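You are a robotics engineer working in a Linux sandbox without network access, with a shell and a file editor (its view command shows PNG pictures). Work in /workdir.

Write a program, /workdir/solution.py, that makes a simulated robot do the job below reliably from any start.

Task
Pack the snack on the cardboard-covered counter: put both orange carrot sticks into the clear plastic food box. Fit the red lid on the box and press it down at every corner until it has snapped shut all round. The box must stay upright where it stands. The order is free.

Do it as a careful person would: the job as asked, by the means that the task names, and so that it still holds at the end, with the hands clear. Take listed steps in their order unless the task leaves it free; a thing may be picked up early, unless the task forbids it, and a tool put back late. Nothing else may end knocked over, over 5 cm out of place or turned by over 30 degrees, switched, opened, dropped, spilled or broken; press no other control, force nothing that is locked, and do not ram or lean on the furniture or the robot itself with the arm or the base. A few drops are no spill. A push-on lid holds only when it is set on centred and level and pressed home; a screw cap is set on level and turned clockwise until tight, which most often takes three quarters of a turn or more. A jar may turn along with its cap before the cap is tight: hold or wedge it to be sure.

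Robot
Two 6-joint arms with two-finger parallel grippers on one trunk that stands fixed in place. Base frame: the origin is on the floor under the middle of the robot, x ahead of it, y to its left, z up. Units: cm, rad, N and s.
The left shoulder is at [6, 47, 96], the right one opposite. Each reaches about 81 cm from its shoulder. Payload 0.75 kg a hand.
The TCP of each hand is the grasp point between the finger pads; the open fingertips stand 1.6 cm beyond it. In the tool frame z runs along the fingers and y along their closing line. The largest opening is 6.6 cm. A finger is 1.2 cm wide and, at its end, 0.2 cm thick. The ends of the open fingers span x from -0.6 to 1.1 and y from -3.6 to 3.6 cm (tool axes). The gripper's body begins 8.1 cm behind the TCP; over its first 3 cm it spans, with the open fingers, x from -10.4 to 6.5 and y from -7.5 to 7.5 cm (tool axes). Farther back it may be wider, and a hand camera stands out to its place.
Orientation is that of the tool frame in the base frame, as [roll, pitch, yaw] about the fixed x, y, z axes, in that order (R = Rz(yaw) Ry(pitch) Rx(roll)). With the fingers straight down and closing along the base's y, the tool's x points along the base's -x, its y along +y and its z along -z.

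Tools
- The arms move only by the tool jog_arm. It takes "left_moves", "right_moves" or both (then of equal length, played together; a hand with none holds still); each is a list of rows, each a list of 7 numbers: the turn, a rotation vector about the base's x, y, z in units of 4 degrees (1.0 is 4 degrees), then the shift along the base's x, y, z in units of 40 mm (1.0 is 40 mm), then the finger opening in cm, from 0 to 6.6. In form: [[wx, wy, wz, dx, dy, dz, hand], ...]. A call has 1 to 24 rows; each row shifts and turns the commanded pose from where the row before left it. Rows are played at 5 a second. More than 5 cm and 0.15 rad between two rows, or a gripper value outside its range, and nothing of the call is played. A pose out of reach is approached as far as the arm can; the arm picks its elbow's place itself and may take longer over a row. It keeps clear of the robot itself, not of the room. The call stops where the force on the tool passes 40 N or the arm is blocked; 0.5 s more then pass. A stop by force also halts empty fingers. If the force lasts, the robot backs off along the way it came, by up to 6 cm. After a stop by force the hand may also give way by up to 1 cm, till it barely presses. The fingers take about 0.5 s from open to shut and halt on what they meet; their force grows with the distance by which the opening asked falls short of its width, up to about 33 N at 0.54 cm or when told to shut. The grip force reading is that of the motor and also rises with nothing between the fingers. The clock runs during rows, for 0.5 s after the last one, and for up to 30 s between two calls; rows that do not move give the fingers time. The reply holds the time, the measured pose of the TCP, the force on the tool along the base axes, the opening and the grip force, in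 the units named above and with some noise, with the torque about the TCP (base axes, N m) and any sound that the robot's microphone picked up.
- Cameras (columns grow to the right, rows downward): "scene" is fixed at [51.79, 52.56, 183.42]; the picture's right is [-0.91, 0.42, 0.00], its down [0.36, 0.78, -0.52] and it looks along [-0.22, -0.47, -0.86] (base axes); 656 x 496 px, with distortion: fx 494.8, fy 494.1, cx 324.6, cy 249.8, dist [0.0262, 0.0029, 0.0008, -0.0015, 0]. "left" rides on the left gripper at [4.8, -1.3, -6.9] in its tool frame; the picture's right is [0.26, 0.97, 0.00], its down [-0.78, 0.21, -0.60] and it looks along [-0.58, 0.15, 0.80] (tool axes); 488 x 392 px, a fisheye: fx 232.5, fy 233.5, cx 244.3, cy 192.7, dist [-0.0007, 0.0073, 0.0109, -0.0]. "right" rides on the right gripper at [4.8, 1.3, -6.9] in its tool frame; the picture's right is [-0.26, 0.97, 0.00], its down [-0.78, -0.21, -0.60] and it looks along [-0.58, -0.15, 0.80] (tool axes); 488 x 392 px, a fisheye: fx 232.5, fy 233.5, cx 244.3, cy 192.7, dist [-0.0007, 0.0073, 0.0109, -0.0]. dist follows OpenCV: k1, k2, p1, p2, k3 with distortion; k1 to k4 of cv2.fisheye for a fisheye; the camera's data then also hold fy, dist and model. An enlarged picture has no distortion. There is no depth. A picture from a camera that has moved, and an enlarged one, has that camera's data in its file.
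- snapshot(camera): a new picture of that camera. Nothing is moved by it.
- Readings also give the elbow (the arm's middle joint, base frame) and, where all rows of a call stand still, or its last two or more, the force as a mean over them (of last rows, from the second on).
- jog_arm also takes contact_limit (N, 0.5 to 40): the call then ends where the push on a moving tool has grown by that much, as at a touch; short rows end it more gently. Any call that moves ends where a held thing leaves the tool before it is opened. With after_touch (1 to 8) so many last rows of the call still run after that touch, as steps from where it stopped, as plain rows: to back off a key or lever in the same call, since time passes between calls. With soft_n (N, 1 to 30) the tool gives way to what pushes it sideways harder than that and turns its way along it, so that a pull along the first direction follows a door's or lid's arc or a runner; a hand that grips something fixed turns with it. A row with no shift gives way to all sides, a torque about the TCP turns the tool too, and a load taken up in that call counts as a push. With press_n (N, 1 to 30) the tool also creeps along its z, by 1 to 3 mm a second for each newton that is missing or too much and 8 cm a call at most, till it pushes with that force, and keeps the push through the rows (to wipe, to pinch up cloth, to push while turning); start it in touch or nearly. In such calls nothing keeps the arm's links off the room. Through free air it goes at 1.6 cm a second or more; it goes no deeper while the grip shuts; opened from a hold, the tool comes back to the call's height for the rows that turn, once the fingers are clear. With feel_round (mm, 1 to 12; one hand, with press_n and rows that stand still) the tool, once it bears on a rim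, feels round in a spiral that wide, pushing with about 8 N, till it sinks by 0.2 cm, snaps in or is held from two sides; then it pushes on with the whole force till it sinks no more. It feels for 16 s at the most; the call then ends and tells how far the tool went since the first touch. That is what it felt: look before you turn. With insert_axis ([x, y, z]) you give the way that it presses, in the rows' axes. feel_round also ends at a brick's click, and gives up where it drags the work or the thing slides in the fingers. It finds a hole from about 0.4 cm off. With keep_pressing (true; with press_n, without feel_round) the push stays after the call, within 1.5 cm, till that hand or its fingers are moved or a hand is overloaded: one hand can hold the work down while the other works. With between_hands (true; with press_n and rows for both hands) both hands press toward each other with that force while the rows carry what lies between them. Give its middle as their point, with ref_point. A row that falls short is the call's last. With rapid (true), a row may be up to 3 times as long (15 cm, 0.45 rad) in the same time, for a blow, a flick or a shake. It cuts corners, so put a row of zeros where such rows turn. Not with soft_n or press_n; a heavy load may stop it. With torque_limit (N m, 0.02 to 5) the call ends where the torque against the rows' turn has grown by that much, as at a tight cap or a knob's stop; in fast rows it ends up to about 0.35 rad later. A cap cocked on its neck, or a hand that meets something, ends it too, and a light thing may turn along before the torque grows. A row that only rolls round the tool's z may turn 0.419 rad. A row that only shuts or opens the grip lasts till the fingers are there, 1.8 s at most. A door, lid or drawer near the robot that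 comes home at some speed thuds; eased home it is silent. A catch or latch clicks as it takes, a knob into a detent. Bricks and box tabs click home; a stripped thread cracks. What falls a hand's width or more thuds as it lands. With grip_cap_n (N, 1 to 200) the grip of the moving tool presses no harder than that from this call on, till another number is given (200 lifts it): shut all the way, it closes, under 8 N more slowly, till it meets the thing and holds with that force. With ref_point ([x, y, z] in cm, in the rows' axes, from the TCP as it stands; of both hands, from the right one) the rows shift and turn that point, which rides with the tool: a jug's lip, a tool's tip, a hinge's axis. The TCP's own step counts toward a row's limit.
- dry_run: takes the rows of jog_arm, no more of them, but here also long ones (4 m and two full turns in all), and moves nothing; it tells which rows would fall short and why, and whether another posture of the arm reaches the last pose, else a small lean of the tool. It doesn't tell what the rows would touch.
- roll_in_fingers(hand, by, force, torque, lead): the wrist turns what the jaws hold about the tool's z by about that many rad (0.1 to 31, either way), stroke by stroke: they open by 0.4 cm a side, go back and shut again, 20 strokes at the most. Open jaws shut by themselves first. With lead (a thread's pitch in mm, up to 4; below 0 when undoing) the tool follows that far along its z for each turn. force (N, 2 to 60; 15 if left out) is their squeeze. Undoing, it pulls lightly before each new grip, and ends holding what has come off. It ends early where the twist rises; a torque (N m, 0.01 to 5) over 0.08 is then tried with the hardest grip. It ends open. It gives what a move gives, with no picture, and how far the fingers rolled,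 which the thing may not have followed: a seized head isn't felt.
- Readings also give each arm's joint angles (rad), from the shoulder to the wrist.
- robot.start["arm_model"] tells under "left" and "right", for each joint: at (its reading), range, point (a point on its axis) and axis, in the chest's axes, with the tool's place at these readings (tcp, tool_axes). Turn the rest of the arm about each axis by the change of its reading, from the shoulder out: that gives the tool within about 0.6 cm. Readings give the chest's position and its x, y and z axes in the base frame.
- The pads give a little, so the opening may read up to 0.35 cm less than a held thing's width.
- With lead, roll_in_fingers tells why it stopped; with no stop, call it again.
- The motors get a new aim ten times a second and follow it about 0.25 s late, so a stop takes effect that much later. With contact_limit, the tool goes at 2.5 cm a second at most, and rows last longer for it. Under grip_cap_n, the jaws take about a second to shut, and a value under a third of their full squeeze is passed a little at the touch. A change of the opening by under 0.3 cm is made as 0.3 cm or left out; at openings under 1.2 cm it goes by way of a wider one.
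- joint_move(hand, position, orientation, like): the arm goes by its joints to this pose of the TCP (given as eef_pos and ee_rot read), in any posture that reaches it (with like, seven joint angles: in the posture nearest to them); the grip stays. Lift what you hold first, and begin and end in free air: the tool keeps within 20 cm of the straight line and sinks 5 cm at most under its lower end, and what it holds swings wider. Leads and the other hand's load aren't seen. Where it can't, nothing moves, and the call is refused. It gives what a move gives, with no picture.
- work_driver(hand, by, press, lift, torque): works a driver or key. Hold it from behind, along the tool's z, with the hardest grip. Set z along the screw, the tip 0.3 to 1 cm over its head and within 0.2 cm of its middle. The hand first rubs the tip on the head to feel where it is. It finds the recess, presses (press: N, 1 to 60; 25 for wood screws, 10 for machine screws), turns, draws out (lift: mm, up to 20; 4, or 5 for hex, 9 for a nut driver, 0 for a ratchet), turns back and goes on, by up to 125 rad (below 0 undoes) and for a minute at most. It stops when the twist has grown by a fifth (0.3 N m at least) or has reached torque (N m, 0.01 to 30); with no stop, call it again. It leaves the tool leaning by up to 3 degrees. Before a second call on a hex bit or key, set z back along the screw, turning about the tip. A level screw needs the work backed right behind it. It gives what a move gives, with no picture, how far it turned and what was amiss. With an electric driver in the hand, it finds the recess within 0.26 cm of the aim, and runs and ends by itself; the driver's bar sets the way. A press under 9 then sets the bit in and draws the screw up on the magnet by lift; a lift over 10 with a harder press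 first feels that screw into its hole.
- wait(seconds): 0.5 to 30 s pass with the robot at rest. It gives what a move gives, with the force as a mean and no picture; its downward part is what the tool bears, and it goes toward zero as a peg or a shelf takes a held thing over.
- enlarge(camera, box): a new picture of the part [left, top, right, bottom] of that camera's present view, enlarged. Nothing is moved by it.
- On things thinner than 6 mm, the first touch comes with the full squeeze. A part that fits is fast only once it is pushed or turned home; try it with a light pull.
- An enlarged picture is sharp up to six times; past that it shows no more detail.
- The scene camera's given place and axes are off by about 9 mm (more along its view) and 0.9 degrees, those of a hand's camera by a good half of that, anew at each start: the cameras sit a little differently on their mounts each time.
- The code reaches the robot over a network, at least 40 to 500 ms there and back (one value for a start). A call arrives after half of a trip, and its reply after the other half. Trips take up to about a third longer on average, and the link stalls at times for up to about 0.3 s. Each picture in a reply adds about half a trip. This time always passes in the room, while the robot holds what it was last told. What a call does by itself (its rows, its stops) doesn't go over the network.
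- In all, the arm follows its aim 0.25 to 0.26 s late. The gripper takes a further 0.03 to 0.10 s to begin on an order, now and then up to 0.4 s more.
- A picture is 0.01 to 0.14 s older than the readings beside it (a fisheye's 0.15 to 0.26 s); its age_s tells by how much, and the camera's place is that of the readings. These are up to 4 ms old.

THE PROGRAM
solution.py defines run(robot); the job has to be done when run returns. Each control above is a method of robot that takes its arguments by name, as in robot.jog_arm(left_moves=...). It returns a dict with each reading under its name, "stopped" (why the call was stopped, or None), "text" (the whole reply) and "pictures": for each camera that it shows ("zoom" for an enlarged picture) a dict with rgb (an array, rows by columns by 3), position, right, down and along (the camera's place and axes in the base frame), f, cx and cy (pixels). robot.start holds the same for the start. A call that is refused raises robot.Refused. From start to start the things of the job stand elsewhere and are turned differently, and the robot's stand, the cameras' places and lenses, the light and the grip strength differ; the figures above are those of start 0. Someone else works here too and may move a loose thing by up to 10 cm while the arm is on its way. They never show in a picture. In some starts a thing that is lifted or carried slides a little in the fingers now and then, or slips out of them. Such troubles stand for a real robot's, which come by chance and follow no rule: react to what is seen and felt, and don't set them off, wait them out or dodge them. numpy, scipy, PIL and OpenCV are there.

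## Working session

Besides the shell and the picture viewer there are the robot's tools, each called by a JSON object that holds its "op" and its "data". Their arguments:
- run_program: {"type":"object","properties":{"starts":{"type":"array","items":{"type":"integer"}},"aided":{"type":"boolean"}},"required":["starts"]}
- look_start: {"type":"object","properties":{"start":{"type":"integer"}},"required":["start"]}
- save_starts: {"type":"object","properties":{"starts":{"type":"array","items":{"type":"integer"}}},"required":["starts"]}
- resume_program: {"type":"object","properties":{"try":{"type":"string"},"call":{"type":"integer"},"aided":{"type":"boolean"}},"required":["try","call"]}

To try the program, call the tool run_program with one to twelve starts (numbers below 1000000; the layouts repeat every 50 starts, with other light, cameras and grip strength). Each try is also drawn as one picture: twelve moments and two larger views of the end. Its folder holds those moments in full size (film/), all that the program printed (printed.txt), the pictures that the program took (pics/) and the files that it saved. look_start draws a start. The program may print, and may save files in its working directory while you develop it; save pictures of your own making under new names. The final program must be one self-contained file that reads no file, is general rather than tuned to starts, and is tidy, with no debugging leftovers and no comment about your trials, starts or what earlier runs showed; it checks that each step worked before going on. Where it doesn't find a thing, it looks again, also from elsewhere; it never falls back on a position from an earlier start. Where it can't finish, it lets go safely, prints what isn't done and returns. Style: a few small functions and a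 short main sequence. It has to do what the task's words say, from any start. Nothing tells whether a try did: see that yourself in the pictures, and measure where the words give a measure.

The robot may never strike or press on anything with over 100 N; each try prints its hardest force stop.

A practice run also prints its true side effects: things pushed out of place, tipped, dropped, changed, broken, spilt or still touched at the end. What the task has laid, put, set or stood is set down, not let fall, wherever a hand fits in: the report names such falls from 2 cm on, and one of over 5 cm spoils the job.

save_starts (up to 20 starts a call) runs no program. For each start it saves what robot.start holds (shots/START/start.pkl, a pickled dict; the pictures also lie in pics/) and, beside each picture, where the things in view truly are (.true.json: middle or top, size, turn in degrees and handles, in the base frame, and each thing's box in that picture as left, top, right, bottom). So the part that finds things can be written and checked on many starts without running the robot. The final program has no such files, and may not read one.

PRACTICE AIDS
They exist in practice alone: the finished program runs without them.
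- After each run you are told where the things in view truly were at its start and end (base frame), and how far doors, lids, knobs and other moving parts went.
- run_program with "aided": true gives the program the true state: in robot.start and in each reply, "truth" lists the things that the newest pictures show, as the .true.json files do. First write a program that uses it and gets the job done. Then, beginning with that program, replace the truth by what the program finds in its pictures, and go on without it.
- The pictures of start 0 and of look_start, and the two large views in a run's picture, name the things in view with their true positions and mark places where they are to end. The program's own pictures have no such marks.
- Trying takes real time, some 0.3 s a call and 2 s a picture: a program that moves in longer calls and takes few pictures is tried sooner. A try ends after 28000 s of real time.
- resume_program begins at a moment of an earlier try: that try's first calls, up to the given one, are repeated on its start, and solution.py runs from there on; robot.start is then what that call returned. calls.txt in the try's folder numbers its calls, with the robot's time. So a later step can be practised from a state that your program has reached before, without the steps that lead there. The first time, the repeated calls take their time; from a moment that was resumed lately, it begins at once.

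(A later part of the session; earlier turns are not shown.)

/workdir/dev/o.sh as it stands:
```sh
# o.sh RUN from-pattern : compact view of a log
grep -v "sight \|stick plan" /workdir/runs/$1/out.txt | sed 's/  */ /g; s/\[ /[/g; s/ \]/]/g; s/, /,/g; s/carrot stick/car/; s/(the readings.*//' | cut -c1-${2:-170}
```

{"op": "run_program", "data": {"starts": [127,128,129,130,131,132,133,134,135,136,137,138], "aided": true}}

```text
start 127: the program ran to its end; ended at 394 s after 219 calls; force stops 1, the hardest at 40 N; side effects: none; picture: runs/050_start127/film.png
truly, at the start (base frame, cm): carrot stick middle [50.7, 9.7, 92.0], turned -35.0 degrees; food box middle [48.0, -3.7, 94.5], turned -95.0 degrees; carrot stick middle [47.3, 24.0, 92.0], turned 85.0 degrees; lid middle [36.0, -27.0, 93.3], turned -90.0 degrees; battery pack middle [56.9, 1.0, 94.1], turned -90.0 degrees; outer right hinge screw middle [59.7, 13.6, 94.6], slid to 0.0 (shut 0.0, open 1.2); inner right hinge screw middle [59.7, 18.4, 94.6], slid to 0.0 (shut 0.0, open 1.2); right door hinge middle [61.8, 16.0, 93.8], slid to -0.0 (shut 0.0, open 0.8)
truly, at the end (base frame, cm): carrot stick middle [49.1, -2.5, 92.4], turned -99.0 degrees; food box middle [46.8, -1.7, 94.5], turned -95.0 degrees; carrot stick middle [46.9, -2.2, 92.4], turned 74.0 degrees; countertop sample middle [43.0, -68.5, 94.5], turned -90.0 degrees; countertop sample middle [42.9, -68.6, 92.5], turned -93.0 degrees
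truly, parts that move: outer right hinge screw slides from 0 (shut) to 12 (open) mm: 0 at the start, 0 to 0 on the way, 0 at the end; inner right hinge screw slides from 0 (shut) to 12 (open) mm: 0 at the start, 0 to 0 on the way, 0 at the end; right door hinge slides from 0 (shut) to 8 (open) mm: -0 at the start, -0 to -0 on the way, -0 at the end; cordless driver trigger slides from 0 (shut) to 8 (open) mm: -0 at the start, -0 to -0 on the way, -0 at the end; driver bit turns from 0 (shut) to 360 (open) degrees: -0 at the start, -0 to -0 on the way, -0 at the end; driver direction switch turns from 0 (shut) to 50 (open) degrees: 0 at the start, 0 to 0 on the way, 0 at the end; left door hinge slides from 0 (shut) to 8 (open) mm: -0 at the start, -0 to -0 on the way, -0 at the end; inner left hinge screw slides from 0 (shut) to 12 (open) mm: 0 at the start, 0 to 0 on the way, 0 at the end
! sticks seen 0.00 0 26.3
! the left arm was stopped: stopped in row 2 (left hand): the force on the tool passed its limit at 40 N (the readings are from after the stop); the commanded pose is now the measured one
! sticks seen 0.75 1 126.2
! sticks seen 1.62 2 219.6
! end 219 394.1

start 128: the program ran to its end; ended at 381 s after 229 calls; force stops 0; side effects: none; picture: runs/050_start128/film.png
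truly, at the start (base frame, cm): carrot stick middle [40.0, 36.6, 92.0], turned -159.0 degrees; food box middle [37.1, 0.8, 94.5], turned -167.0 degrees; carrot stick middle [30.0, 31.4, 92.0], turned -75.0 degrees; countertop sample middle [38.0, -58.5, 94.5], turned -90.0 degrees; countertop sample middle [38.0, -58.6, 92.5], turned -92.0 degrees; countertop sample middle [38.1, -71.1, 94.5], turned -90.0 degrees; outer right hinge screw middle [54.7, 23.6, 94.6], slid to 0.0 (shut 0.0, open 1.2); countertop sample middle [38.1, -71.2, 92.5], turned -87.0 degrees; battery pack middle [51.9, 11.0, 94.1], turned -90.0 degrees; inner right hinge screw middle [54.7, 28.4, 94.6], slid to 0.0 (shut 0.0, open 1.2); right door hinge middle [56.8, 26.0, 93.8], slid to -0.0 (shut 0.0, open 0.8); lid middle [31.0, -17.0, 93.3], turned -90.0 degrees; quartz offcut middle [62.0, -49.0, 92.5], turned -87.0 degrees; countertop sample middle [38.1, -83.3, 94.5], turned -92.0 degrees; countertop sample middle [38.0, -83.2, 92.5], turned -90.0 degrees; cordless driver trigger middle [63.1, 8.2, 94.1], slid to -0.0 (shut 0.0, open 0.8)
truly, at the end (base frame, cm): carrot stick middle [37.9, -0.3, 92.4], turned -167.0 degrees; food box middle [37.7, -0.1, 94.5], turned -167.0 degrees; carrot stick middle [37.4, 1.1, 92.5], turned 12.0 degrees; countertop sample middle [38.0, -58.5, 94.5], turned -90.0 degrees; countertop sample middle [38.0, -58.6, 92.5], turned -92.0 degrees; countertop sample middle [38.1, -71.1, 94.5], turned -90.0 degrees; countertop sample middle [38.1, -71.2, 92.5], turned -87.0 degrees; inner left hinge screw middle [54.7, 49.6, 94.6], slid to 0.0 (shut 0.0, open 1.2); left door hinge middle [56.8, 52.0, 93.8], slid to -0.0 (shut 0.0, open 0.8)
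truly, parts that move: outer right hinge screw slides from 0 (shut) to 12 (open) mm: 0 at the start, 0 to 0 on the way, 0 at the end; inner right hinge screw slides from 0 (shut) to 12 (open) mm: 0 at the start, 0 to 0 on the way, 0 at the end; right door hinge slides from 0 (shut) to 8 (open) mm: -0 at the start, -0 to -0 on the way, -0 at the end; cordless driver trigger slides from 0 (shut) to 8 (open) mm: -0 at the start, -0 to -0 on the way, -0 at the end; inner left hinge screw slides from 0 (shut) to 12 (open) mm: 0 at the start, 0 to 0 on the way, 0 at the end; left door hinge slides from 0 (shut) to 8 (open) mm: -0 at the start, -0 to -0 on the way, -0 at the end; driver bit turns from 0 (shut) to 360 (open) degrees: -0 at the start, -0 to -0 on the way, -0 at the end; driver direction switch turns from 0 (shut) to 50 (open) degrees: 0 at the start, 0 to 0 on the way, 0 at the end
! sticks seen 0.00 0 26.7
! sticks seen 0.93 1 110.0
! sticks seen 2.00 2 184.2
! end 229 381.0

start 129: the program ran to its end; ended at 428 s after 229 calls; force stops 0; side effects: none; picture: runs/050_start129/film.png
truly, at the start (base frame, cm): carrot stick middle [50.9, 18.2, 92.0], turned -71.0 degrees; food box middle [38.4, -3.8, 94.5], turned 25.0 degrees; carrot stick middle [32.0, 15.8, 92.0], turned 53.0 degrees; lid middle [36.0, -27.0, 93.3], turned -90.0 degrees; battery pack middle [56.9, 1.0, 94.1], turned -90.0 degrees; outer right hinge screw middle [59.7, 13.6, 94.6], slid to 0.0 (shut 0.0, open 1.2); inner right hinge screw middle [59.7, 18.4, 94.6], slid to 0.0 (shut 0.0, open 1.2); right door hinge middle [61.8, 16.0, 93.8], slid to -0.0 (shut 0.0, open 0.8)
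truly, at the end (base frame, cm): carrot stick middle [40.5, -5.4, 92.4], turned -152.0 degrees; food box middle [39.8, -3.9, 94.5], turned 26.0 degrees; carrot stick middle [40.1, -5.5, 93.5], turned -153.0 degrees; countertop sample middle [43.0, -68.5, 94.5], turned -90.0 degrees; countertop sample middle [42.9, -68.6, 92.5], turned -93.0 degrees
truly, parts that move: outer right hinge screw slides from 0 (shut) to 12 (open) mm: 0 at the start, 0 to 0 on the way, 0 at the end; inner right hinge screw slides from 0 (shut) to 12 (open) mm: 0 at the start, 0 to 0 on the way, 0 at the end; right door hinge slides from 0 (shut) to 8 (open) mm: -0 at the start, -0 to -0 on the way, -0 at the end; cordless driver trigger slides from 0 (shut) to 8 (open) mm: -0 at the start, -0 to -0 on the way, -0 at the end; driver bit turns from 0 (shut) to 360 (open) degrees: -0 at the start, -0 to -0 on the way, -0 at the end; left door hinge slides from 0 (shut) to 8 (open) mm: -0 at the start, -0 to -0 on the way, -0 at the end; driver direction switch turns from 0 (shut) to 50 (open) degrees: 0 at the start, 0 to 0 on the way, 0 at the end; inner left hinge screw slides from 0 (shut) to 12 (open) mm: 0 at the start, 0 to 0 on the way, 0 at the end
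! sticks seen 0.00 0 26.9
! sticks seen 0.67 1 135.5
! sticks seen 0.84 2 241.7
! end 229 427.8

start 130: the program ran to its end; ended at 406 s after 215 calls; force stops 0; side effects: none; picture: runs/050_start130/film.png
truly, at the start (base frame, cm): carrot stick middle [51.4, 17.1, 92.0], turned 1.0 degrees; food box middle [43.0, 0.3, 94.5], turned 122.0 degrees; carrot stick middle [42.6, 34.2, 92.0], turned 143.0 degrees; countertop sample middle [48.0, -63.5, 94.5], turned -90.0 degrees; countertop sample middle [48.0, -63.6, 92.5], turned -92.0 degrees; lid middle [41.0, -22.0, 93.3], turned -90.0 degrees; battery pack middle [61.9, 6.0, 94.1], turned -90.0 degrees; countertop sample middle [48.1, -76.1, 94.5], turned -90.0 degrees; outer right hinge screw middle [64.7, 18.6, 94.6], slid to 0.0 (shut 0.0, open 1.2); countertop sample middle [48.1, -76.2, 92.5], turned -87.0 degrees; right door hinge middle [66.8, 21.0, 93.8], slid to -0.0 (shut 0.0, open 0.8)
truly, at the end (base frame, cm): carrot stick middle [41.2, -0.3, 92.5], turned -56.0 degrees; food box middle [42.3, 0.2, 94.5], turned 124.0 degrees; carrot stick middle [43.1, 0.7, 92.5], turned 123.0 degrees; countertop sample middle [48.0, -63.5, 94.5], turned -90.0 degrees; countertop sample middle [48.0, -63.6, 92.5], turned -92.0 degrees; countertop sample middle [48.1, -76.1, 94.5], turned -90.0 degrees
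truly, parts that move: outer right hinge screw slides from 0 (shut) to 12 (open) mm: 0 at the start, 0 to 0 on the way, 0 at the end; right door hinge slides from 0 (shut) to 8 (open) mm: -0 at the start, -0 to -0 on the way, -0 at the end; cordless driver trigger slides from 0 (shut) to 8 (open) mm: -0 at the start, -0 to -0 on the way, -0 at the end; inner right hinge screw slides from 0 (shut) to 12 (open) mm: 0 at the start, 0 to 0 on the way, 0 at the end; driver bit turns from 0 (shut) to 360 (open) degrees: -0 at the start, -0 to -0 on the way, -0 at the end; inner left hinge screw slides from 0 (shut) to 12 (open) mm: 0 at the start, 0 to 0 on the way, 0 at the end; left door hinge slides from 0 (shut) to 8 (open) mm: -0 at the start, -0 to -0 on the way, -0 at the end; outer left hinge screw slides from 0 (shut) to 12 (open) mm: 0 at the start, 0 to 0 on the way, 0 at the end
! sticks seen 0.00 0 25.6
! sticks seen 0.80 1 108.3
! sticks seen 1.49 2 196.9
! end 215 405.9

start 131: the program ran to its end; ended at 396 s after 216 calls; force stops 0; side effects: none; picture: runs/050_start131/film.png
truly, at the start (base frame, cm): carrot stick middle [42.6, 37.4, 92.0], turned -114.0 degrees; food box middle [38.6, 2.1, 94.5], turned -9.0 degrees; carrot stick middle [37.2, 28.3, 92.0], turned -15.0 degrees; countertop sample middle [43.0, -58.5, 94.5], turned -90.0 degrees; countertop sample middle [43.0, -58.6, 92.5], turned -92.0 degrees; countertop sample middle [43.1, -71.1, 94.5], turned -90.0 degrees; countertop sample middle [43.1, -71.2, 92.5], turned -87.0 degrees; lid middle [36.0, -17.0, 93.3], turned -90.0 degrees; battery pack middle [56.9, 11.0, 94.1], turned -90.0 degrees; outer right hinge screw middle [59.7, 23.6, 94.6], slid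 to 0.0 (shut 0.0, open 1.2); inner right hinge screw middle [59.7, 28.4, 94.6], slid to 0.0 (shut 0.0, open 1.2); right door hinge middle [61.8, 26.0, 93.8], slid to -0.0 (shut 0.0, open 0.8); quartz offcut middle [67.0, -49.0, 92.5], turned -87.0 degrees; countertop sample middle [43.1, -83.3, 94.5], turned -92.0 degrees; countertop sample middle [43.0, -83.2, 92.5], turned -90.0 degrees
truly, at the end (base frame, cm): carrot stick middle [39.1, 1.4, 92.4], turned 171.0 degrees; food box middle [38.6, 1.8, 94.5], turned -8.0 degrees; carrot stick middle [38.8, 1.4, 93.5], turned -8.0 degrees; countertop sample middle [43.0, -58.5, 94.5], turned -90.0 degrees; countertop sample middle [43.0, -58.6, 92.5], turned -92.0 degrees; countertop sample middle [43.1, -71.1, 94.5], turned -90.0 degrees; countertop sample middle [43.1, -71.2, 92.5], turned -87.0 degrees
truly, parts that move: outer right hinge screw slides from 0 (shut) to 12 (open) mm: 0 at the start, 0 to 0 on the way, 0 at the end; inner right hinge screw slides from 0 (shut) to 12 (open) mm: 0 at the start, 0 to 0 on the way, 0 at the end; right door hinge slides from 0 (shut) to 8 (open) mm: -0 at the start, -0 to -0 on the way, -0 at the end; cordless driver trigger slides from 0 (shut) to 8 (open) mm: -0 at the start, -0 to -0 on the way, -0 at the end; driver bit turns from 0 (shut) to 360 (open) degrees: -0 at the start, -0 to -0 on the way, -0 at the end; left door hinge slides from 0 (shut) to 8 (open) mm: -0 at the start, -0 to -0 on the way, -0 at the end; outer left hinge screw slides from 0 (shut) to 12 (open) mm: 0 at the start, 0 to 0 on the way, 0 at the end; inner left hinge screw slides from 0 (shut) to 12 (open) mm: 0 at the start, 0 to 0 on the way, 0 at the end
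! sticks seen 0.00 0 25.5
! sticks seen 0.86 1 108.6
! sticks seen 1.12 2 185.8
! end 216 395.8

start 132: the program ran to its end; ended at 398 s after 228 calls; force stops 0; side effects: none; picture: runs/050_start132/film.png
truly, at the start (base frame, cm): carrot stick middle [52.5, 16.7, 92.0], turned -109.0 degrees; food box middle [42.9, -1.7, 94.5], turned -135.0 degrees; carrot stick middle [52.4, 28.3, 92.0], turned 174.0 degrees; lid middle [41.0, -22.0, 93.3], turned -90.0 degrees; battery pack middle [61.9, 6.0, 94.1], turned -90.0 degrees; outer right hinge screw middle [64.7, 18.6, 94.6], slid to 0.0 (shut 0.0, open 1.2); inner right hinge screw middle [64.7, 23.4, 94.6], slid to 0.0 (shut 0.0, open 1.2)
truly, at the end (base frame, cm): carrot stick middle [43.3, -0.9, 93.5], turned 44.0 degrees; food box middle [41.9, -0.3, 94.5], turned -132.0 degrees; carrot stick middle [43.2, -1.7, 92.4], turned -132.0 degrees; countertop sample middle [48.0, -63.5, 94.5], turned -90.0 degrees; countertop sample middle [48.0, -63.6, 92.5], turned -92.0 degrees
truly, parts that move: outer right hinge screw slides from 0 (shut) to 12 (open) mm: 0 at the start, 0 to 0 on the way, 0 at the end; inner right hinge screw slides from 0 (shut) to 12 (open) mm: 0 at the start, 0 to 0 on the way, 0 at the end; cordless driver trigger slides from 0 (shut) to 8 (open) mm: -0 at the start, -0 to -0 on the way, -0 at the end; driver bit turns from 0 (shut) to 360 (open) degrees: -0 at the start, -0 to -0 on the way, -0 at the end; right door hinge slides from 0 (shut) to 8 (open) mm: -0 at the start, -0 to -0 on the way, -0 at the end; left door hinge slides from 0 (shut) to 8 (open) mm: -0 at the start, -0 to -0 on the way, -0 at the end; driver direction switch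 turns from 0 (shut) to 50 (open) degrees: 0 at the start, 0 to 0 on the way, 0 at the end; outer left hinge screw slides from 0 (shut) to 12 (open) mm: 0 at the start, 0 to 0 on the way, 0 at the end
! sticks seen 0.00 0 27.6
! sticks seen 0.67 1 122.9
! sticks seen 1.01 2 225.1
! end 228 398.3

start 133: the program ran to its end; ended at 1887 s after 557 calls; force stops 0; side effects: food box tipped; carrot on the floor; food box was pushed out of place; food box was dropped, not set down; picture: runs/050_start133/film.png
truly, at the start (base frame, cm): carrot stick middle [34.9, 24.3, 92.0], turned 77.0 degrees; food box middle [48.0, -2.3, 94.5], turned -85.0 degrees; carrot stick middle [45.8, 19.5, 92.0], turned 155.0 degrees; lid middle [36.0, -22.0, 93.3], turned -90.0 degrees; battery pack middle [56.9, 6.0, 94.1], turned -90.0 degrees; outer right hinge screw middle [59.7, 18.6, 94.6], slid to 0.0 (shut 0.0, open 1.2); right door hinge middle [61.8, 21.0, 93.8], slid to -0.0 (shut 0.0, open 0.8)
truly, at the end (base frame, cm): carrot stick middle [34.9, 24.3, 92.0], turned 77.0 degrees; countertop sample middle [43.0, -63.5, 94.5], turned -90.0 degrees; countertop sample middle [42.9, -63.6, 92.5], turned -93.0 degrees; lid middle [36.0, -22.0, 93.3], turned -90.0 degrees; countertop sample middle [43.1, -76.1, 94.5], turned -90.0 degrees; countertop sample middle [43.0, -76.2, 92.5], turned -87.0 degrees
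truly, parts that move: outer right hinge screw slides from 0 (shut) to 12 (open) mm: 0 at the start, 0 to 0 on the way, 0 at the end; right door hinge slides from 0 (shut) to 8 (open) mm: -0 at the start, -0 to -0 on the way, -0 at the end; cordless driver trigger slides from 0 (shut) to 8 (open) mm: -0 at the start, -0 to -0 on the way, -0 at the end; driver bit turns from 0 (shut) to 360 (open) degrees: -0 at the start, -0 to -0 on the way, -0 at the end; inner right hinge screw slides from 0 (shut) to 12 (open) mm: 0 at the start, 0 to 0 on the way, 0 at the end; inner left hinge screw slides from 0 (shut) to 12 (open) mm: 0 at the start, 0 to 0 on the way, 0 at the end; left door hinge slides from 0 (shut) to 8 (open) mm: -0 at the start, -0 to -0 on the way, -0 at the end; outer left hinge screw slides from 0 (shut) to 12 (open) mm: 0 at the start, 0 to 0 on the way, 0 at the end
d the box
! the left camera does not find the box
! the left camera does not find the box
! the right camera does not find the box
! the right camera does not find the box
! the right camera does not find the box
! no box is found 341 1118.2
! the right camera does not find the box
! the right camera does not find the box
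! the right camera does not find the box
! the right camera does not find the box
! the right camera does not find the box
! the right camera does not find the box
! the right camera does not find the box
! the left camera does not find the box
! the left camera does not find the box
! the right camera does not find the box
! the left camera does not find the box
! the left camera does not find the box
! the left camera does not find the box
! the left camera does not find the box
! the right camera does not find the box
! the right camera does not find the box
! the right camera does not find the box
! the right camera does not find the box
! no box is found 416 1385.1
! the right camera does not find the box
! the right camera does not find the box
! the right camera does not find the box
! the right camera does not find the box
! the right camera does not find the box
! the right camera does not find the box
! the left camera does not find the box
! the right camera does not find the box
! the right camera does not find the box
! the left camera does not find the box
! the left camera does not find the box
! the left camera does not find the box
! the left camera does not find the box
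! the right camera does not find the box
! the right camera does not find the box
! the right camera does not find the box
! no box is found 484 1625.2
! the right camera does not find the box
! the right camera does not find the box
! the right camera does not find the box
! the right camera does not find the box
! the right camera does not find the box
! the right camera does not find the box
! the left camera does not find the box
! the right camera does not find the box
! the right camera does not find the box
! the right camera does not find the box
! the left camera does not find the box
! the left camera does not find the box
! the left camera does not find the box
! the right camera does not find the box
! the right camera does not find the box
! the right camera does not find the box
! the right camera does not find the box
! no box is found 556 1876.2
! Not done: the carrot sticks are not both in the box, and the lid is not on.
! end 557 1887.1

start 134: the program ran to its end; ended at 382 s after 235 calls; force stops 0; side effects: none; picture: runs/050_start134/film.png
truly, at the start (base frame, cm): carrot stick middle [33.9, 19.7, 92.0], turned -62.0 degrees; food box middle [40.7, -0.2, 94.5], turned 83.0 degrees; carrot stick middle [49.0, 16.4, 92.0], turned 13.0 degrees; lid middle [36.0, -22.0, 93.3], turned -90.0 degrees; outer right hinge screw middle [59.7, 18.6, 94.6], slid to 0.0 (shut 0.0, open 1.2); battery pack middle [56.9, 6.0, 94.1], turned -90.0 degrees; inner right hinge screw middle [59.7, 23.4, 94.6], slid to 0.0 (shut 0.0, open 1.2); right door hinge middle [61.8, 21.0, 93.8], slid to -0.0 (shut 0.0, open 0.8); inner left hinge screw middle [59.7, 44.6, 94.6], slid to 0.0 (shut 0.0, open 1.2)
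truly, at the end (base frame, cm): carrot stick middle [40.2, 0.6, 92.4], turned -100.0 degrees; food box middle [39.7, 0.2, 94.5], turned 82.0 degrees; carrot stick middle [40.0, 0.2, 93.5], turned -98.0 degrees; countertop sample middle [43.0, -63.5, 94.5], turned -90.0 degrees; countertop sample middle [43.0, -63.6, 92.5], turned -92.0 degrees; countertop sample middle [43.1, -76.1, 94.5], turned -90.0 degrees; countertop sample middle [43.1, -76.2, 92.5], turned -87.0 degrees
truly, parts that move: outer right hinge screw slides from 0 (shut) to 12 (open) mm: 0 at the start, 0 to 0 on the way, 0 at the end; inner right hinge screw slides from 0 (shut) to 12 (open) mm: 0 at the start, 0 to 0 on the way, 0 at the end; right door hinge slides from 0 (shut) to 8 (open) mm: -0 at the start, -0 to -0 on the way, -0 at the end; inner left hinge screw slides from 0 (shut) to 12 (open) mm: 0 at the start, 0 to 0 on the way, 0 at the end; cordless driver trigger slides from 0 (shut) to 8 (open) mm: -0 at the start, -0 to -0 on the way, -0 at the end; driver bit turns from 0 (shut) to 360 (open) degrees: -0 at the start, -0 to -0 on the way, -0 at the end; driver direction switch turns from 0 (shut) to 50 (open) degrees: 0 at the start, 0 to 0 on the way, 0 at the end; left door hinge slides from 0 (shut) to 8 (open) mm: -0 at the start, -0 to -0 on the way, -0 at the end
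! sticks seen 0.00 0 25.8
! sticks seen 0.91 1 111.5
! sticks seen 1.17 2 199.3
! end 235 381.6

start 135: the program ran to its end; ended at 674 s after 395 calls; force stops 0; side effects: none; picture: runs/050_start135/film.png
truly, at the start (base frame, cm): carrot stick middle [59.3, 26.2, 92.0], turned 88.0 degrees; food box middle [45.2, 9.5, 94.5], turned -84.0 degrees; carrot stick middle [39.5, 30.0, 92.0], turned 120.0 degrees; countertop sample middle [48.0, -58.5, 94.5], turned -90.0 degrees; countertop sample middle [48.0, -58.6, 92.5], turned -92.0 degrees; countertop sample middle [48.1, -71.1, 94.5], turned -90.0 degrees; countertop sample middle [48.1, -71.2, 92.5], turned -87.0 degrees; lid middle [41.0, -17.0, 93.3], turned -90.0 degrees; battery pack middle [61.9, 11.0, 94.1], turned -90.0 degrees; outer right hinge screw middle [64.7, 23.6, 94.6], slid to 0.0 (shut 0.0, open 1.2); inner right hinge screw middle [64.7, 28.4, 94.6], slid to 0.0 (shut 0.0, open 1.2)
truly, at the end (base frame, cm): carrot stick middle [43.5, 9.8, 92.4], turned 97.0 degrees; food box middle [43.5, 9.5, 94.5], turned -84.0 degrees; carrot stick middle [43.4, 9.8, 93.5], turned 96.0 degrees; countertop sample middle [48.0, -58.5, 94.5], turned -90.0 degrees; countertop sample middle [48.0, -58.6, 92.5], turned -92.0 degrees; countertop sample middle [48.1, -71.1, 94.5], turned -90.0 degrees; countertop sample middle [48.1, -71.2, 92.5], turned -87.0 degrees
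truly, parts that move: outer right hinge screw slides from 0 (shut) to 12 (open) mm: 0 at the start, 0 to 0 on the way, 0 at the end; inner right hinge screw slides from 0 (shut) to 12 (open) mm: 0 at the start, 0 to 0 on the way, 0 at the end; right door hinge slides from 0 (shut) to 8 (open) mm: -0 at the start, -0 to -0 on the way, -0 at the end; cordless driver trigger slides from 0 (shut) to 8 (open) mm: -0 at the start, -0 to -0 on the way, -0 at the end; driver bit turns from 0 (shut) to 360 (open) degrees: -0 at the start, -0 to -0 on the way, -0 at the end; inner left hinge screw slides from 0 (shut) to 12 (open) mm: 0 at the start, 0 to 0 on the way, 0 at the end; left door hinge slides from 0 (shut) to 8 (open) mm: -0 at the start, -0 to -0 on the way, -0 at the end; outer left hinge screw slides from 0 (shut) to 12 (open) mm: 0 at the start, 0 to 0 on the way, 0 at the end
! sticks seen 0.00 0 24.9
! sticks seen 1.01 1 109.1
! sticks seen 1.37 2 186.0
! the right arm was stopped: stopped in row 4 (right hand): the held thing left the tool; the commanded pose is now the measured one 129 248.2
! rubbed [-0.29 -0.68  1.58 -8.68  0.16 -0.56] true [0.03 0.3  1.4 ] 0 tilt 9 [(43.8, 9.5, 94.5, -84.0, 0)]
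! rubbed [-0.3  -0.74  1.59 -8.7   0.19 -0.5 ] true [0.03 0.3  1.4 ] 0 tilt 9 [(43.8, 9.5, 94.5, -84.0, 0)]
! rubbed [-0.29 -0.8   1.57 -8.69  0.16 -0.49] true [0.02 0.2  1.4 ] 0 tilt 9 [(43.8, 9.5, 94.5, -84.0, 0)]
! the lid does not sit level on the box 236 416.0
! the lid did not sit right 261 457.9
! end 395 674.0

start 136: the program ran to its end; ended at 367 s after 211 calls; force stops 0; side effects: none; picture: runs/050_start136/film.png
truly, at the start (base frame, cm): carrot stick middle [37.4, 27.9, 92.0], turned 71.0 degrees; food box middle [40.8, -2.9, 94.5], turned -49.0 degrees; carrot stick middle [35.5, 12.6, 92.0], turned -17.0 degrees; lid middle [36.0, -22.0, 93.3], turned -90.0 degrees; battery pack middle [56.9, 6.0, 94.1], turned -90.0 degrees; right door hinge middle [61.8, 21.0, 93.8], slid to -0.0 (shut 0.0, open 0.8)
truly, at the end (base frame, cm): carrot stick middle [40.2, -2.2, 92.5], turned 129.0 degrees; food box middle [39.8, -2.8, 94.5], turned -50.0 degrees; carrot stick middle [39.1, -3.0, 92.4], turned -52.0 degrees; countertop sample middle [43.0, -63.5, 94.5], turned -90.0 degrees; countertop sample middle [42.9, -63.6, 92.5], turned -93.0 degrees; countertop sample middle [43.1, -76.1, 94.5], turned -90.0 degrees; countertop sample middle [43.0, -76.2, 92.5], turned -87.0 degrees
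truly, parts that move: right door hinge slides from 0 (shut) to 8 (open) mm: -0 at the start, -0 to -0 on the way, -0 at the end; cordless driver trigger slides from 0 (shut) to 8 (open) mm: -0 at the start, -0 to -0 on the way, -0 at the end; driver bit turns from 0 (shut) to 360 (open) degrees: -0 at the start, -0 to -0 on the way, -0 at the end; outer right hinge screw slides from 0 (shut) to 12 (open) mm: 0 at the start, 0 to 0 on the way, 0 at the end; inner right hinge screw slides from 0 (shut) to 12 (open) mm: 0 at the start, 0 to 0 on the way, 0 at the end; inner left hinge screw slides from 0 (shut) to 12 (open) mm: 0 at the start, 0 to 0 on the way, 0 at the end; left door hinge slides from 0 (shut) to 8 (open) mm: -0 at the start, -0 to -0 on the way, -0 at the end; outer left hinge screw slides from 0 (shut) to 12 (open) mm: 0 at the start, 0 to 0 on the way, 0 at the end
! sticks seen 0.00 0 27.7
! sticks seen 0.90 1 116.1
! sticks seen 1.84 2 203.2
! end 211 366.8

start 137: the program ran to its end; ended at 445 s after 224 calls; force stops 0; side effects: none; picture: runs/050_start137/film.png
truly, at the start (base frame, cm): carrot stick middle [45.7, 16.9, 92.0], turned -76.0 degrees; food box middle [40.6, -1.1, 94.5], turned -146.0 degrees; carrot stick middle [43.7, 31.2, 92.0], turned 160.0 degrees; countertop sample middle [43.0, -63.5, 94.5], turned -90.0 degrees; countertop sample middle [43.0, -63.6, 92.5], turned -92.0 degrees; lid middle [36.0, -22.0, 93.3], turned -90.0 degrees; outer right hinge screw middle [59.7, 18.6, 94.6], slid to 0.0 (shut 0.0, open 1.2); inner right hinge screw middle [59.7, 23.4, 94.6], slid to 0.0 (shut 0.0, open 1.2); countertop sample middle [43.1, -76.1, 94.5], turned -90.0 degrees; battery pack middle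 [56.9, 6.0, 94.1], turned -90.0 degrees; countertop sample middle [43.1, -76.2, 92.5], turned -87.0 degrees; right door hinge middle [61.8, 21.0, 93.8], slid to -0.0 (shut 0.0, open 0.8); quartz offcut middle [67.0, -54.0, 92.5], turned -87.0 degrees
truly, at the end (base frame, cm): carrot stick middle [42.5, -1.8, 92.5], turned 34.0 degrees; food box middle [41.9, -0.8, 94.5], turned -144.0 degrees; carrot stick middle [42.8, -3.1, 92.4], turned -147.0 degrees; countertop sample middle [43.0, -63.5, 94.5], turned -90.0 degrees; countertop sample middle [43.0, -63.6, 92.5], turned -92.0 degrees; countertop sample middle [43.1, -76.1, 94.5], turned -90.0 degrees; countertop sample middle [43.1, -76.2, 92.5], turned -87.0 degrees
truly, parts that move: outer right hinge screw slides from 0 (shut) to 12 (open) mm: 0 at the start, 0 to 0 on the way, 0 at the end; inner right hinge screw slides from 0 (shut) to 12 (open) mm: 0 at the start, 0 to 0 on the way, 0 at the end; right door hinge slides from 0 (shut) to 8 (open) mm: -0 at the start, -0 to -0 on the way, -0 at the end; inner left hinge screw slides from 0 (shut) to 12 (open) mm: 0 at the start, 0 to 0 on the way, 0 at the end; cordless driver trigger slides from 0 (shut) to 8 (open) mm: -0 at the start, -0 to -0 on the way, -0 at the end; driver bit turns from 0 (shut) to 360 (open) degrees: -0 at the start, -0 to -0 on the way, -0 at the end; left door hinge slides from 0 (shut) to 8 (open) mm: -0 at the start, -0 to -0 on the way, -0 at the end; outer left hinge screw slides from 0 (shut) to 12 (open) mm: 0 at the start, 0 to 0 on the way, 0 at the end
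! sticks seen 0.00 0 24.9
! sticks seen 0.68 1 142.6
! sticks seen 1.59 2 248.1
! end 224 444.6

start 138: the program ran to its end; ended at 439 s after 225 calls; force stops 0; side effects: none; picture: runs/050_start138/film.png
truly, at the start (base frame, cm): carrot stick middle [47.8, 25.5, 92.0], turned 149.0 degrees; food box middle [39.6, 0.6, 94.5], turned 38.0 degrees; carrot stick middle [34.9, 16.8, 92.0], turned 86.0 degrees; countertop sample middle [43.0, -63.5, 94.5], turned -90.0 degrees; countertop sample middle [43.0, -63.6, 92.5], turned -92.0 degrees; lid middle [36.0, -22.0, 93.3], turned -90.0 degrees; outer right hinge screw middle [59.7, 18.6, 94.6], slid to 0.0 (shut 0.0, open 1.2); inner right hinge screw middle [59.7, 23.4, 94.6], slid to 0.0 (shut 0.0, open 1.2); battery pack middle [56.9, 6.0, 94.1], turned -90.0 degrees; countertop sample middle [43.1, -76.1, 94.5], turned -90.0 degrees; right door hinge middle [61.8, 21.0, 93.8], slid to -0.0 (shut 0.0, open 0.8); countertop sample middle [43.1, -76.2, 92.5], turned -87.0 degrees; quartz offcut middle [67.0, -54.0, 92.5], turned -87.0 degrees
truly, at the end (base frame, cm): carrot stick middle [41.1, -0.3, 92.5], turned -139.0 degrees; food box middle [40.1, 0.5, 94.5], turned 38.0 degrees; carrot stick middle [41.0, -0.3, 93.6], turned -140.0 degrees; countertop sample middle [43.0, -63.5, 94.5], turned -90.0 degrees; countertop sample middle [43.0, -63.6, 92.5], turned -92.0 degrees; countertop sample middle [43.1, -76.1, 94.5], turned -90.0 degrees
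truly, parts that move: outer right hinge screw slides from 0 (shut) to 12 (open) mm: 0 at the start, 0 to 0 on the way, 0 at the end; inner right hinge screw slides from 0 (shut) to 12 (open) mm: 0 at the start, 0 to 0 on the way, 0 at the end; right door hinge slides from 0 (shut) to 8 (open) mm: -0 at the start, -0 to -0 on the way, -0 at the end; cordless driver trigger slides from 0 (shut) to 8 (open) mm: -0 at the start, -0 to -0 on the way, -0 at the end; driver bit turns from 0 (shut) to 360 (open) degrees: -0 at the start, -0 to -0 on the way, -0 at the end; left door hinge slides from 0 (shut) to 8 (open) mm: -0 at the start, -0 to -0 on the way, -0 at the end; outer left hinge screw slides from 0 (shut) to 12 (open) mm: 0 at the start, 0 to 0 on the way, 0 at the end; inner left hinge screw slides from 0 (shut) to 12 (open) mm: 0 at the start, 0 to 0 on the way, 0 at the end
! sticks seen 0.00 0 25.6
! sticks seen 0.95 1 125.5
! sticks seen 1.36 2 219.9
! end 225 439.0
```

```bash
cd /workdir; sh dev/o.sh 050_start133 | head -70; wc -l src/*.py
```

```text
find box [47.06 -3.33 97.49 0. 0. 93.49] right 3 6.2
 found [47.43 -1.94 97.48 0. 0. 100.06] [(48.0,-2.3,94.5,-85.0,0)] skew [0.9 -0.63 0.]
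! sticks seen 0.00 0 28.0
find car [44.79 19. 92.7 0. 0. 155.39] left 10 31.4
 found [45.6 19.01 92.41 0. 0. 152.88] [(34.9,24.3,92.0,77.0,0),(45.8,19.5,92.0,155.0,0)] skew [-4.02 5.99 -0.01]
 close car [45.54 18. 92.59 0.1 -0.3 149.12] 0.89 [(34.9,24.3,92.0,77.0,0),(45.8,19.5,92.0,155.0,0)]
 close car [45.52 17.95 92.64 0.13 -0.46 147.83] 0.89 [(34.9,24.3,92.0,77.0,0),(45.8,19.5,92.0,155.0,0)]
 gripped 1.09 93.65 [(34.9,24.3,92.0,77.0,0),(45.9,19.5,92.1,155.0,1)]
 held [0.32 0.01 -0.3 -0.4 -5.82 0.84] 0.95 1.09 [(34.9,24.3,92.0,77.0,0),(33.9,2.7,104.4,94.0,23)]
 close box [47.7 -2.81 97.32 -0.17 -0.45 92.62] 0.73 [(48.0,-2.3,94.5,-85.0,0)]
 laid 1.09 False [(34.9,24.3,92.0,77.0,0),(49.8,-2.3,93.5,95.0,22)] [(48.0,-2.2,94.5,-83.0,0)]
 opened [(34.9,24.3,92.0,77.0,0),(49.8,-2.1,92.5,96.0,0)] [(47.9,-1.9,94.6,-82.0,0)]
find box [47.96 -3.47 96.86 0. 0. 93.52] right 52 108.3
! the right camera does not find the box
find box [62.83 -28.42 95.93 0. 0. 86.16] right 57 124.2
! the right camera does not find the box
find box [63.58 -20.46 99.16 0. 0. 88.25] right 60 134.3
! the right camera does not find the box
 >> 64 155.6 ['heard: thud']
find box [57.79 -18.18 100.22 0. 0. 83.62] right 68 168.2
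! the right camera does not find the box
find box [55.04 -15.51 101.81 0. 0. 87.94] right 71 172.3
! the right camera does not find the box
find box [54.25 36.95 100.15 0. 0. 84.94] left 75 193.4
! the left camera does not find the box
find box [57.53 39.3 101.03 0. 0. -7.55] left 78 197.2
! the left camera does not find the box
find box [23.77 0.09 96.8 0. 0. 95.3] left 86 229.7
! the left camera does not find the box
find box [61.44 -30.05 97.06 0. 0. -2.29] right 90 244.9
! the right camera does not find the box
find box [63.06 35.38 99.23 0. 0. 99.89] left 94 259.4
! the left camera does not find the box
find box [58.97 -40.54 100.47 0. 0. 7.49] right 98 273.9
! the right camera does not find the box
find box [51.17 28.98 101.58 0. 0. 86.1] left 105 291.3
! the left camera does not find the box
find box [55.73 24.4 100.65 0. 0. 0.48] left 108 302.5
! the left camera does not find the box
find box [51.38 32.51 101.51 0. 0. 87.46] left 111 311.9
! the left camera does not find the box
find box [57.54 -25.38 100.33 0. 0. 6.73] right 118 334.2
! the right camera does not find the box
find box [58.58 -32. 99.34 0. 0. 2.25] right 121 344.5
! the right camera does not find the box
find box [55.8 -28.51 99.76 0. 0. 90.12] right 124 354.1
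! the right camera does not find the box
! no box is found 127 364.3
find box [47.96 -3.47 96.86 0. 0. 93.52] right 128 373.5
! the right camera does not find the box
find box [62.91 -27.83 96.33 0. 0. 86.12] right 133 386.7
! the right camera does not find the box
find box [63.58 -20.47 99.18 0. 0. 88.28] right 136 396.6
! the right camera does not find the box
find box [61.03 -20.14 98.54 0. 0. 80.56] right 144 429.1
! the right camera does not find the box
find box [56.43 -40.63 98.3 0. 0. 91.27] right 147 433.4
! the right camera does not find the box
find box [55.83 -19.34 99.5 0. 0. 85.7] right 150 442.9
! the right camera does not find the box
find box [53.54 -14.01 102.26 0. 0. 86.87] right 153 452.8
! the right camera does not find the box
find box [57.68 38.41 100.15 0. 0. -0.74] left 160 484.7
! the left camera does not find the box
find box [60. 43.02 98.51 0. 0. 177.55] left 163 488.4
! the left camera does not find the box
find box [63.67 38.22 98.96 0. 0. 92.61] left 166 497.9
! the left camera does not find the box
find box [51.92 38.51 98.66 0. 0. 90.95] left 169 507.4
! the left camera does not find the box
  315 src/a_vision.py
  300 src/b_arm.py
  389 src/c_task.py
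   53 src/z_spy.py
 1057 total
```

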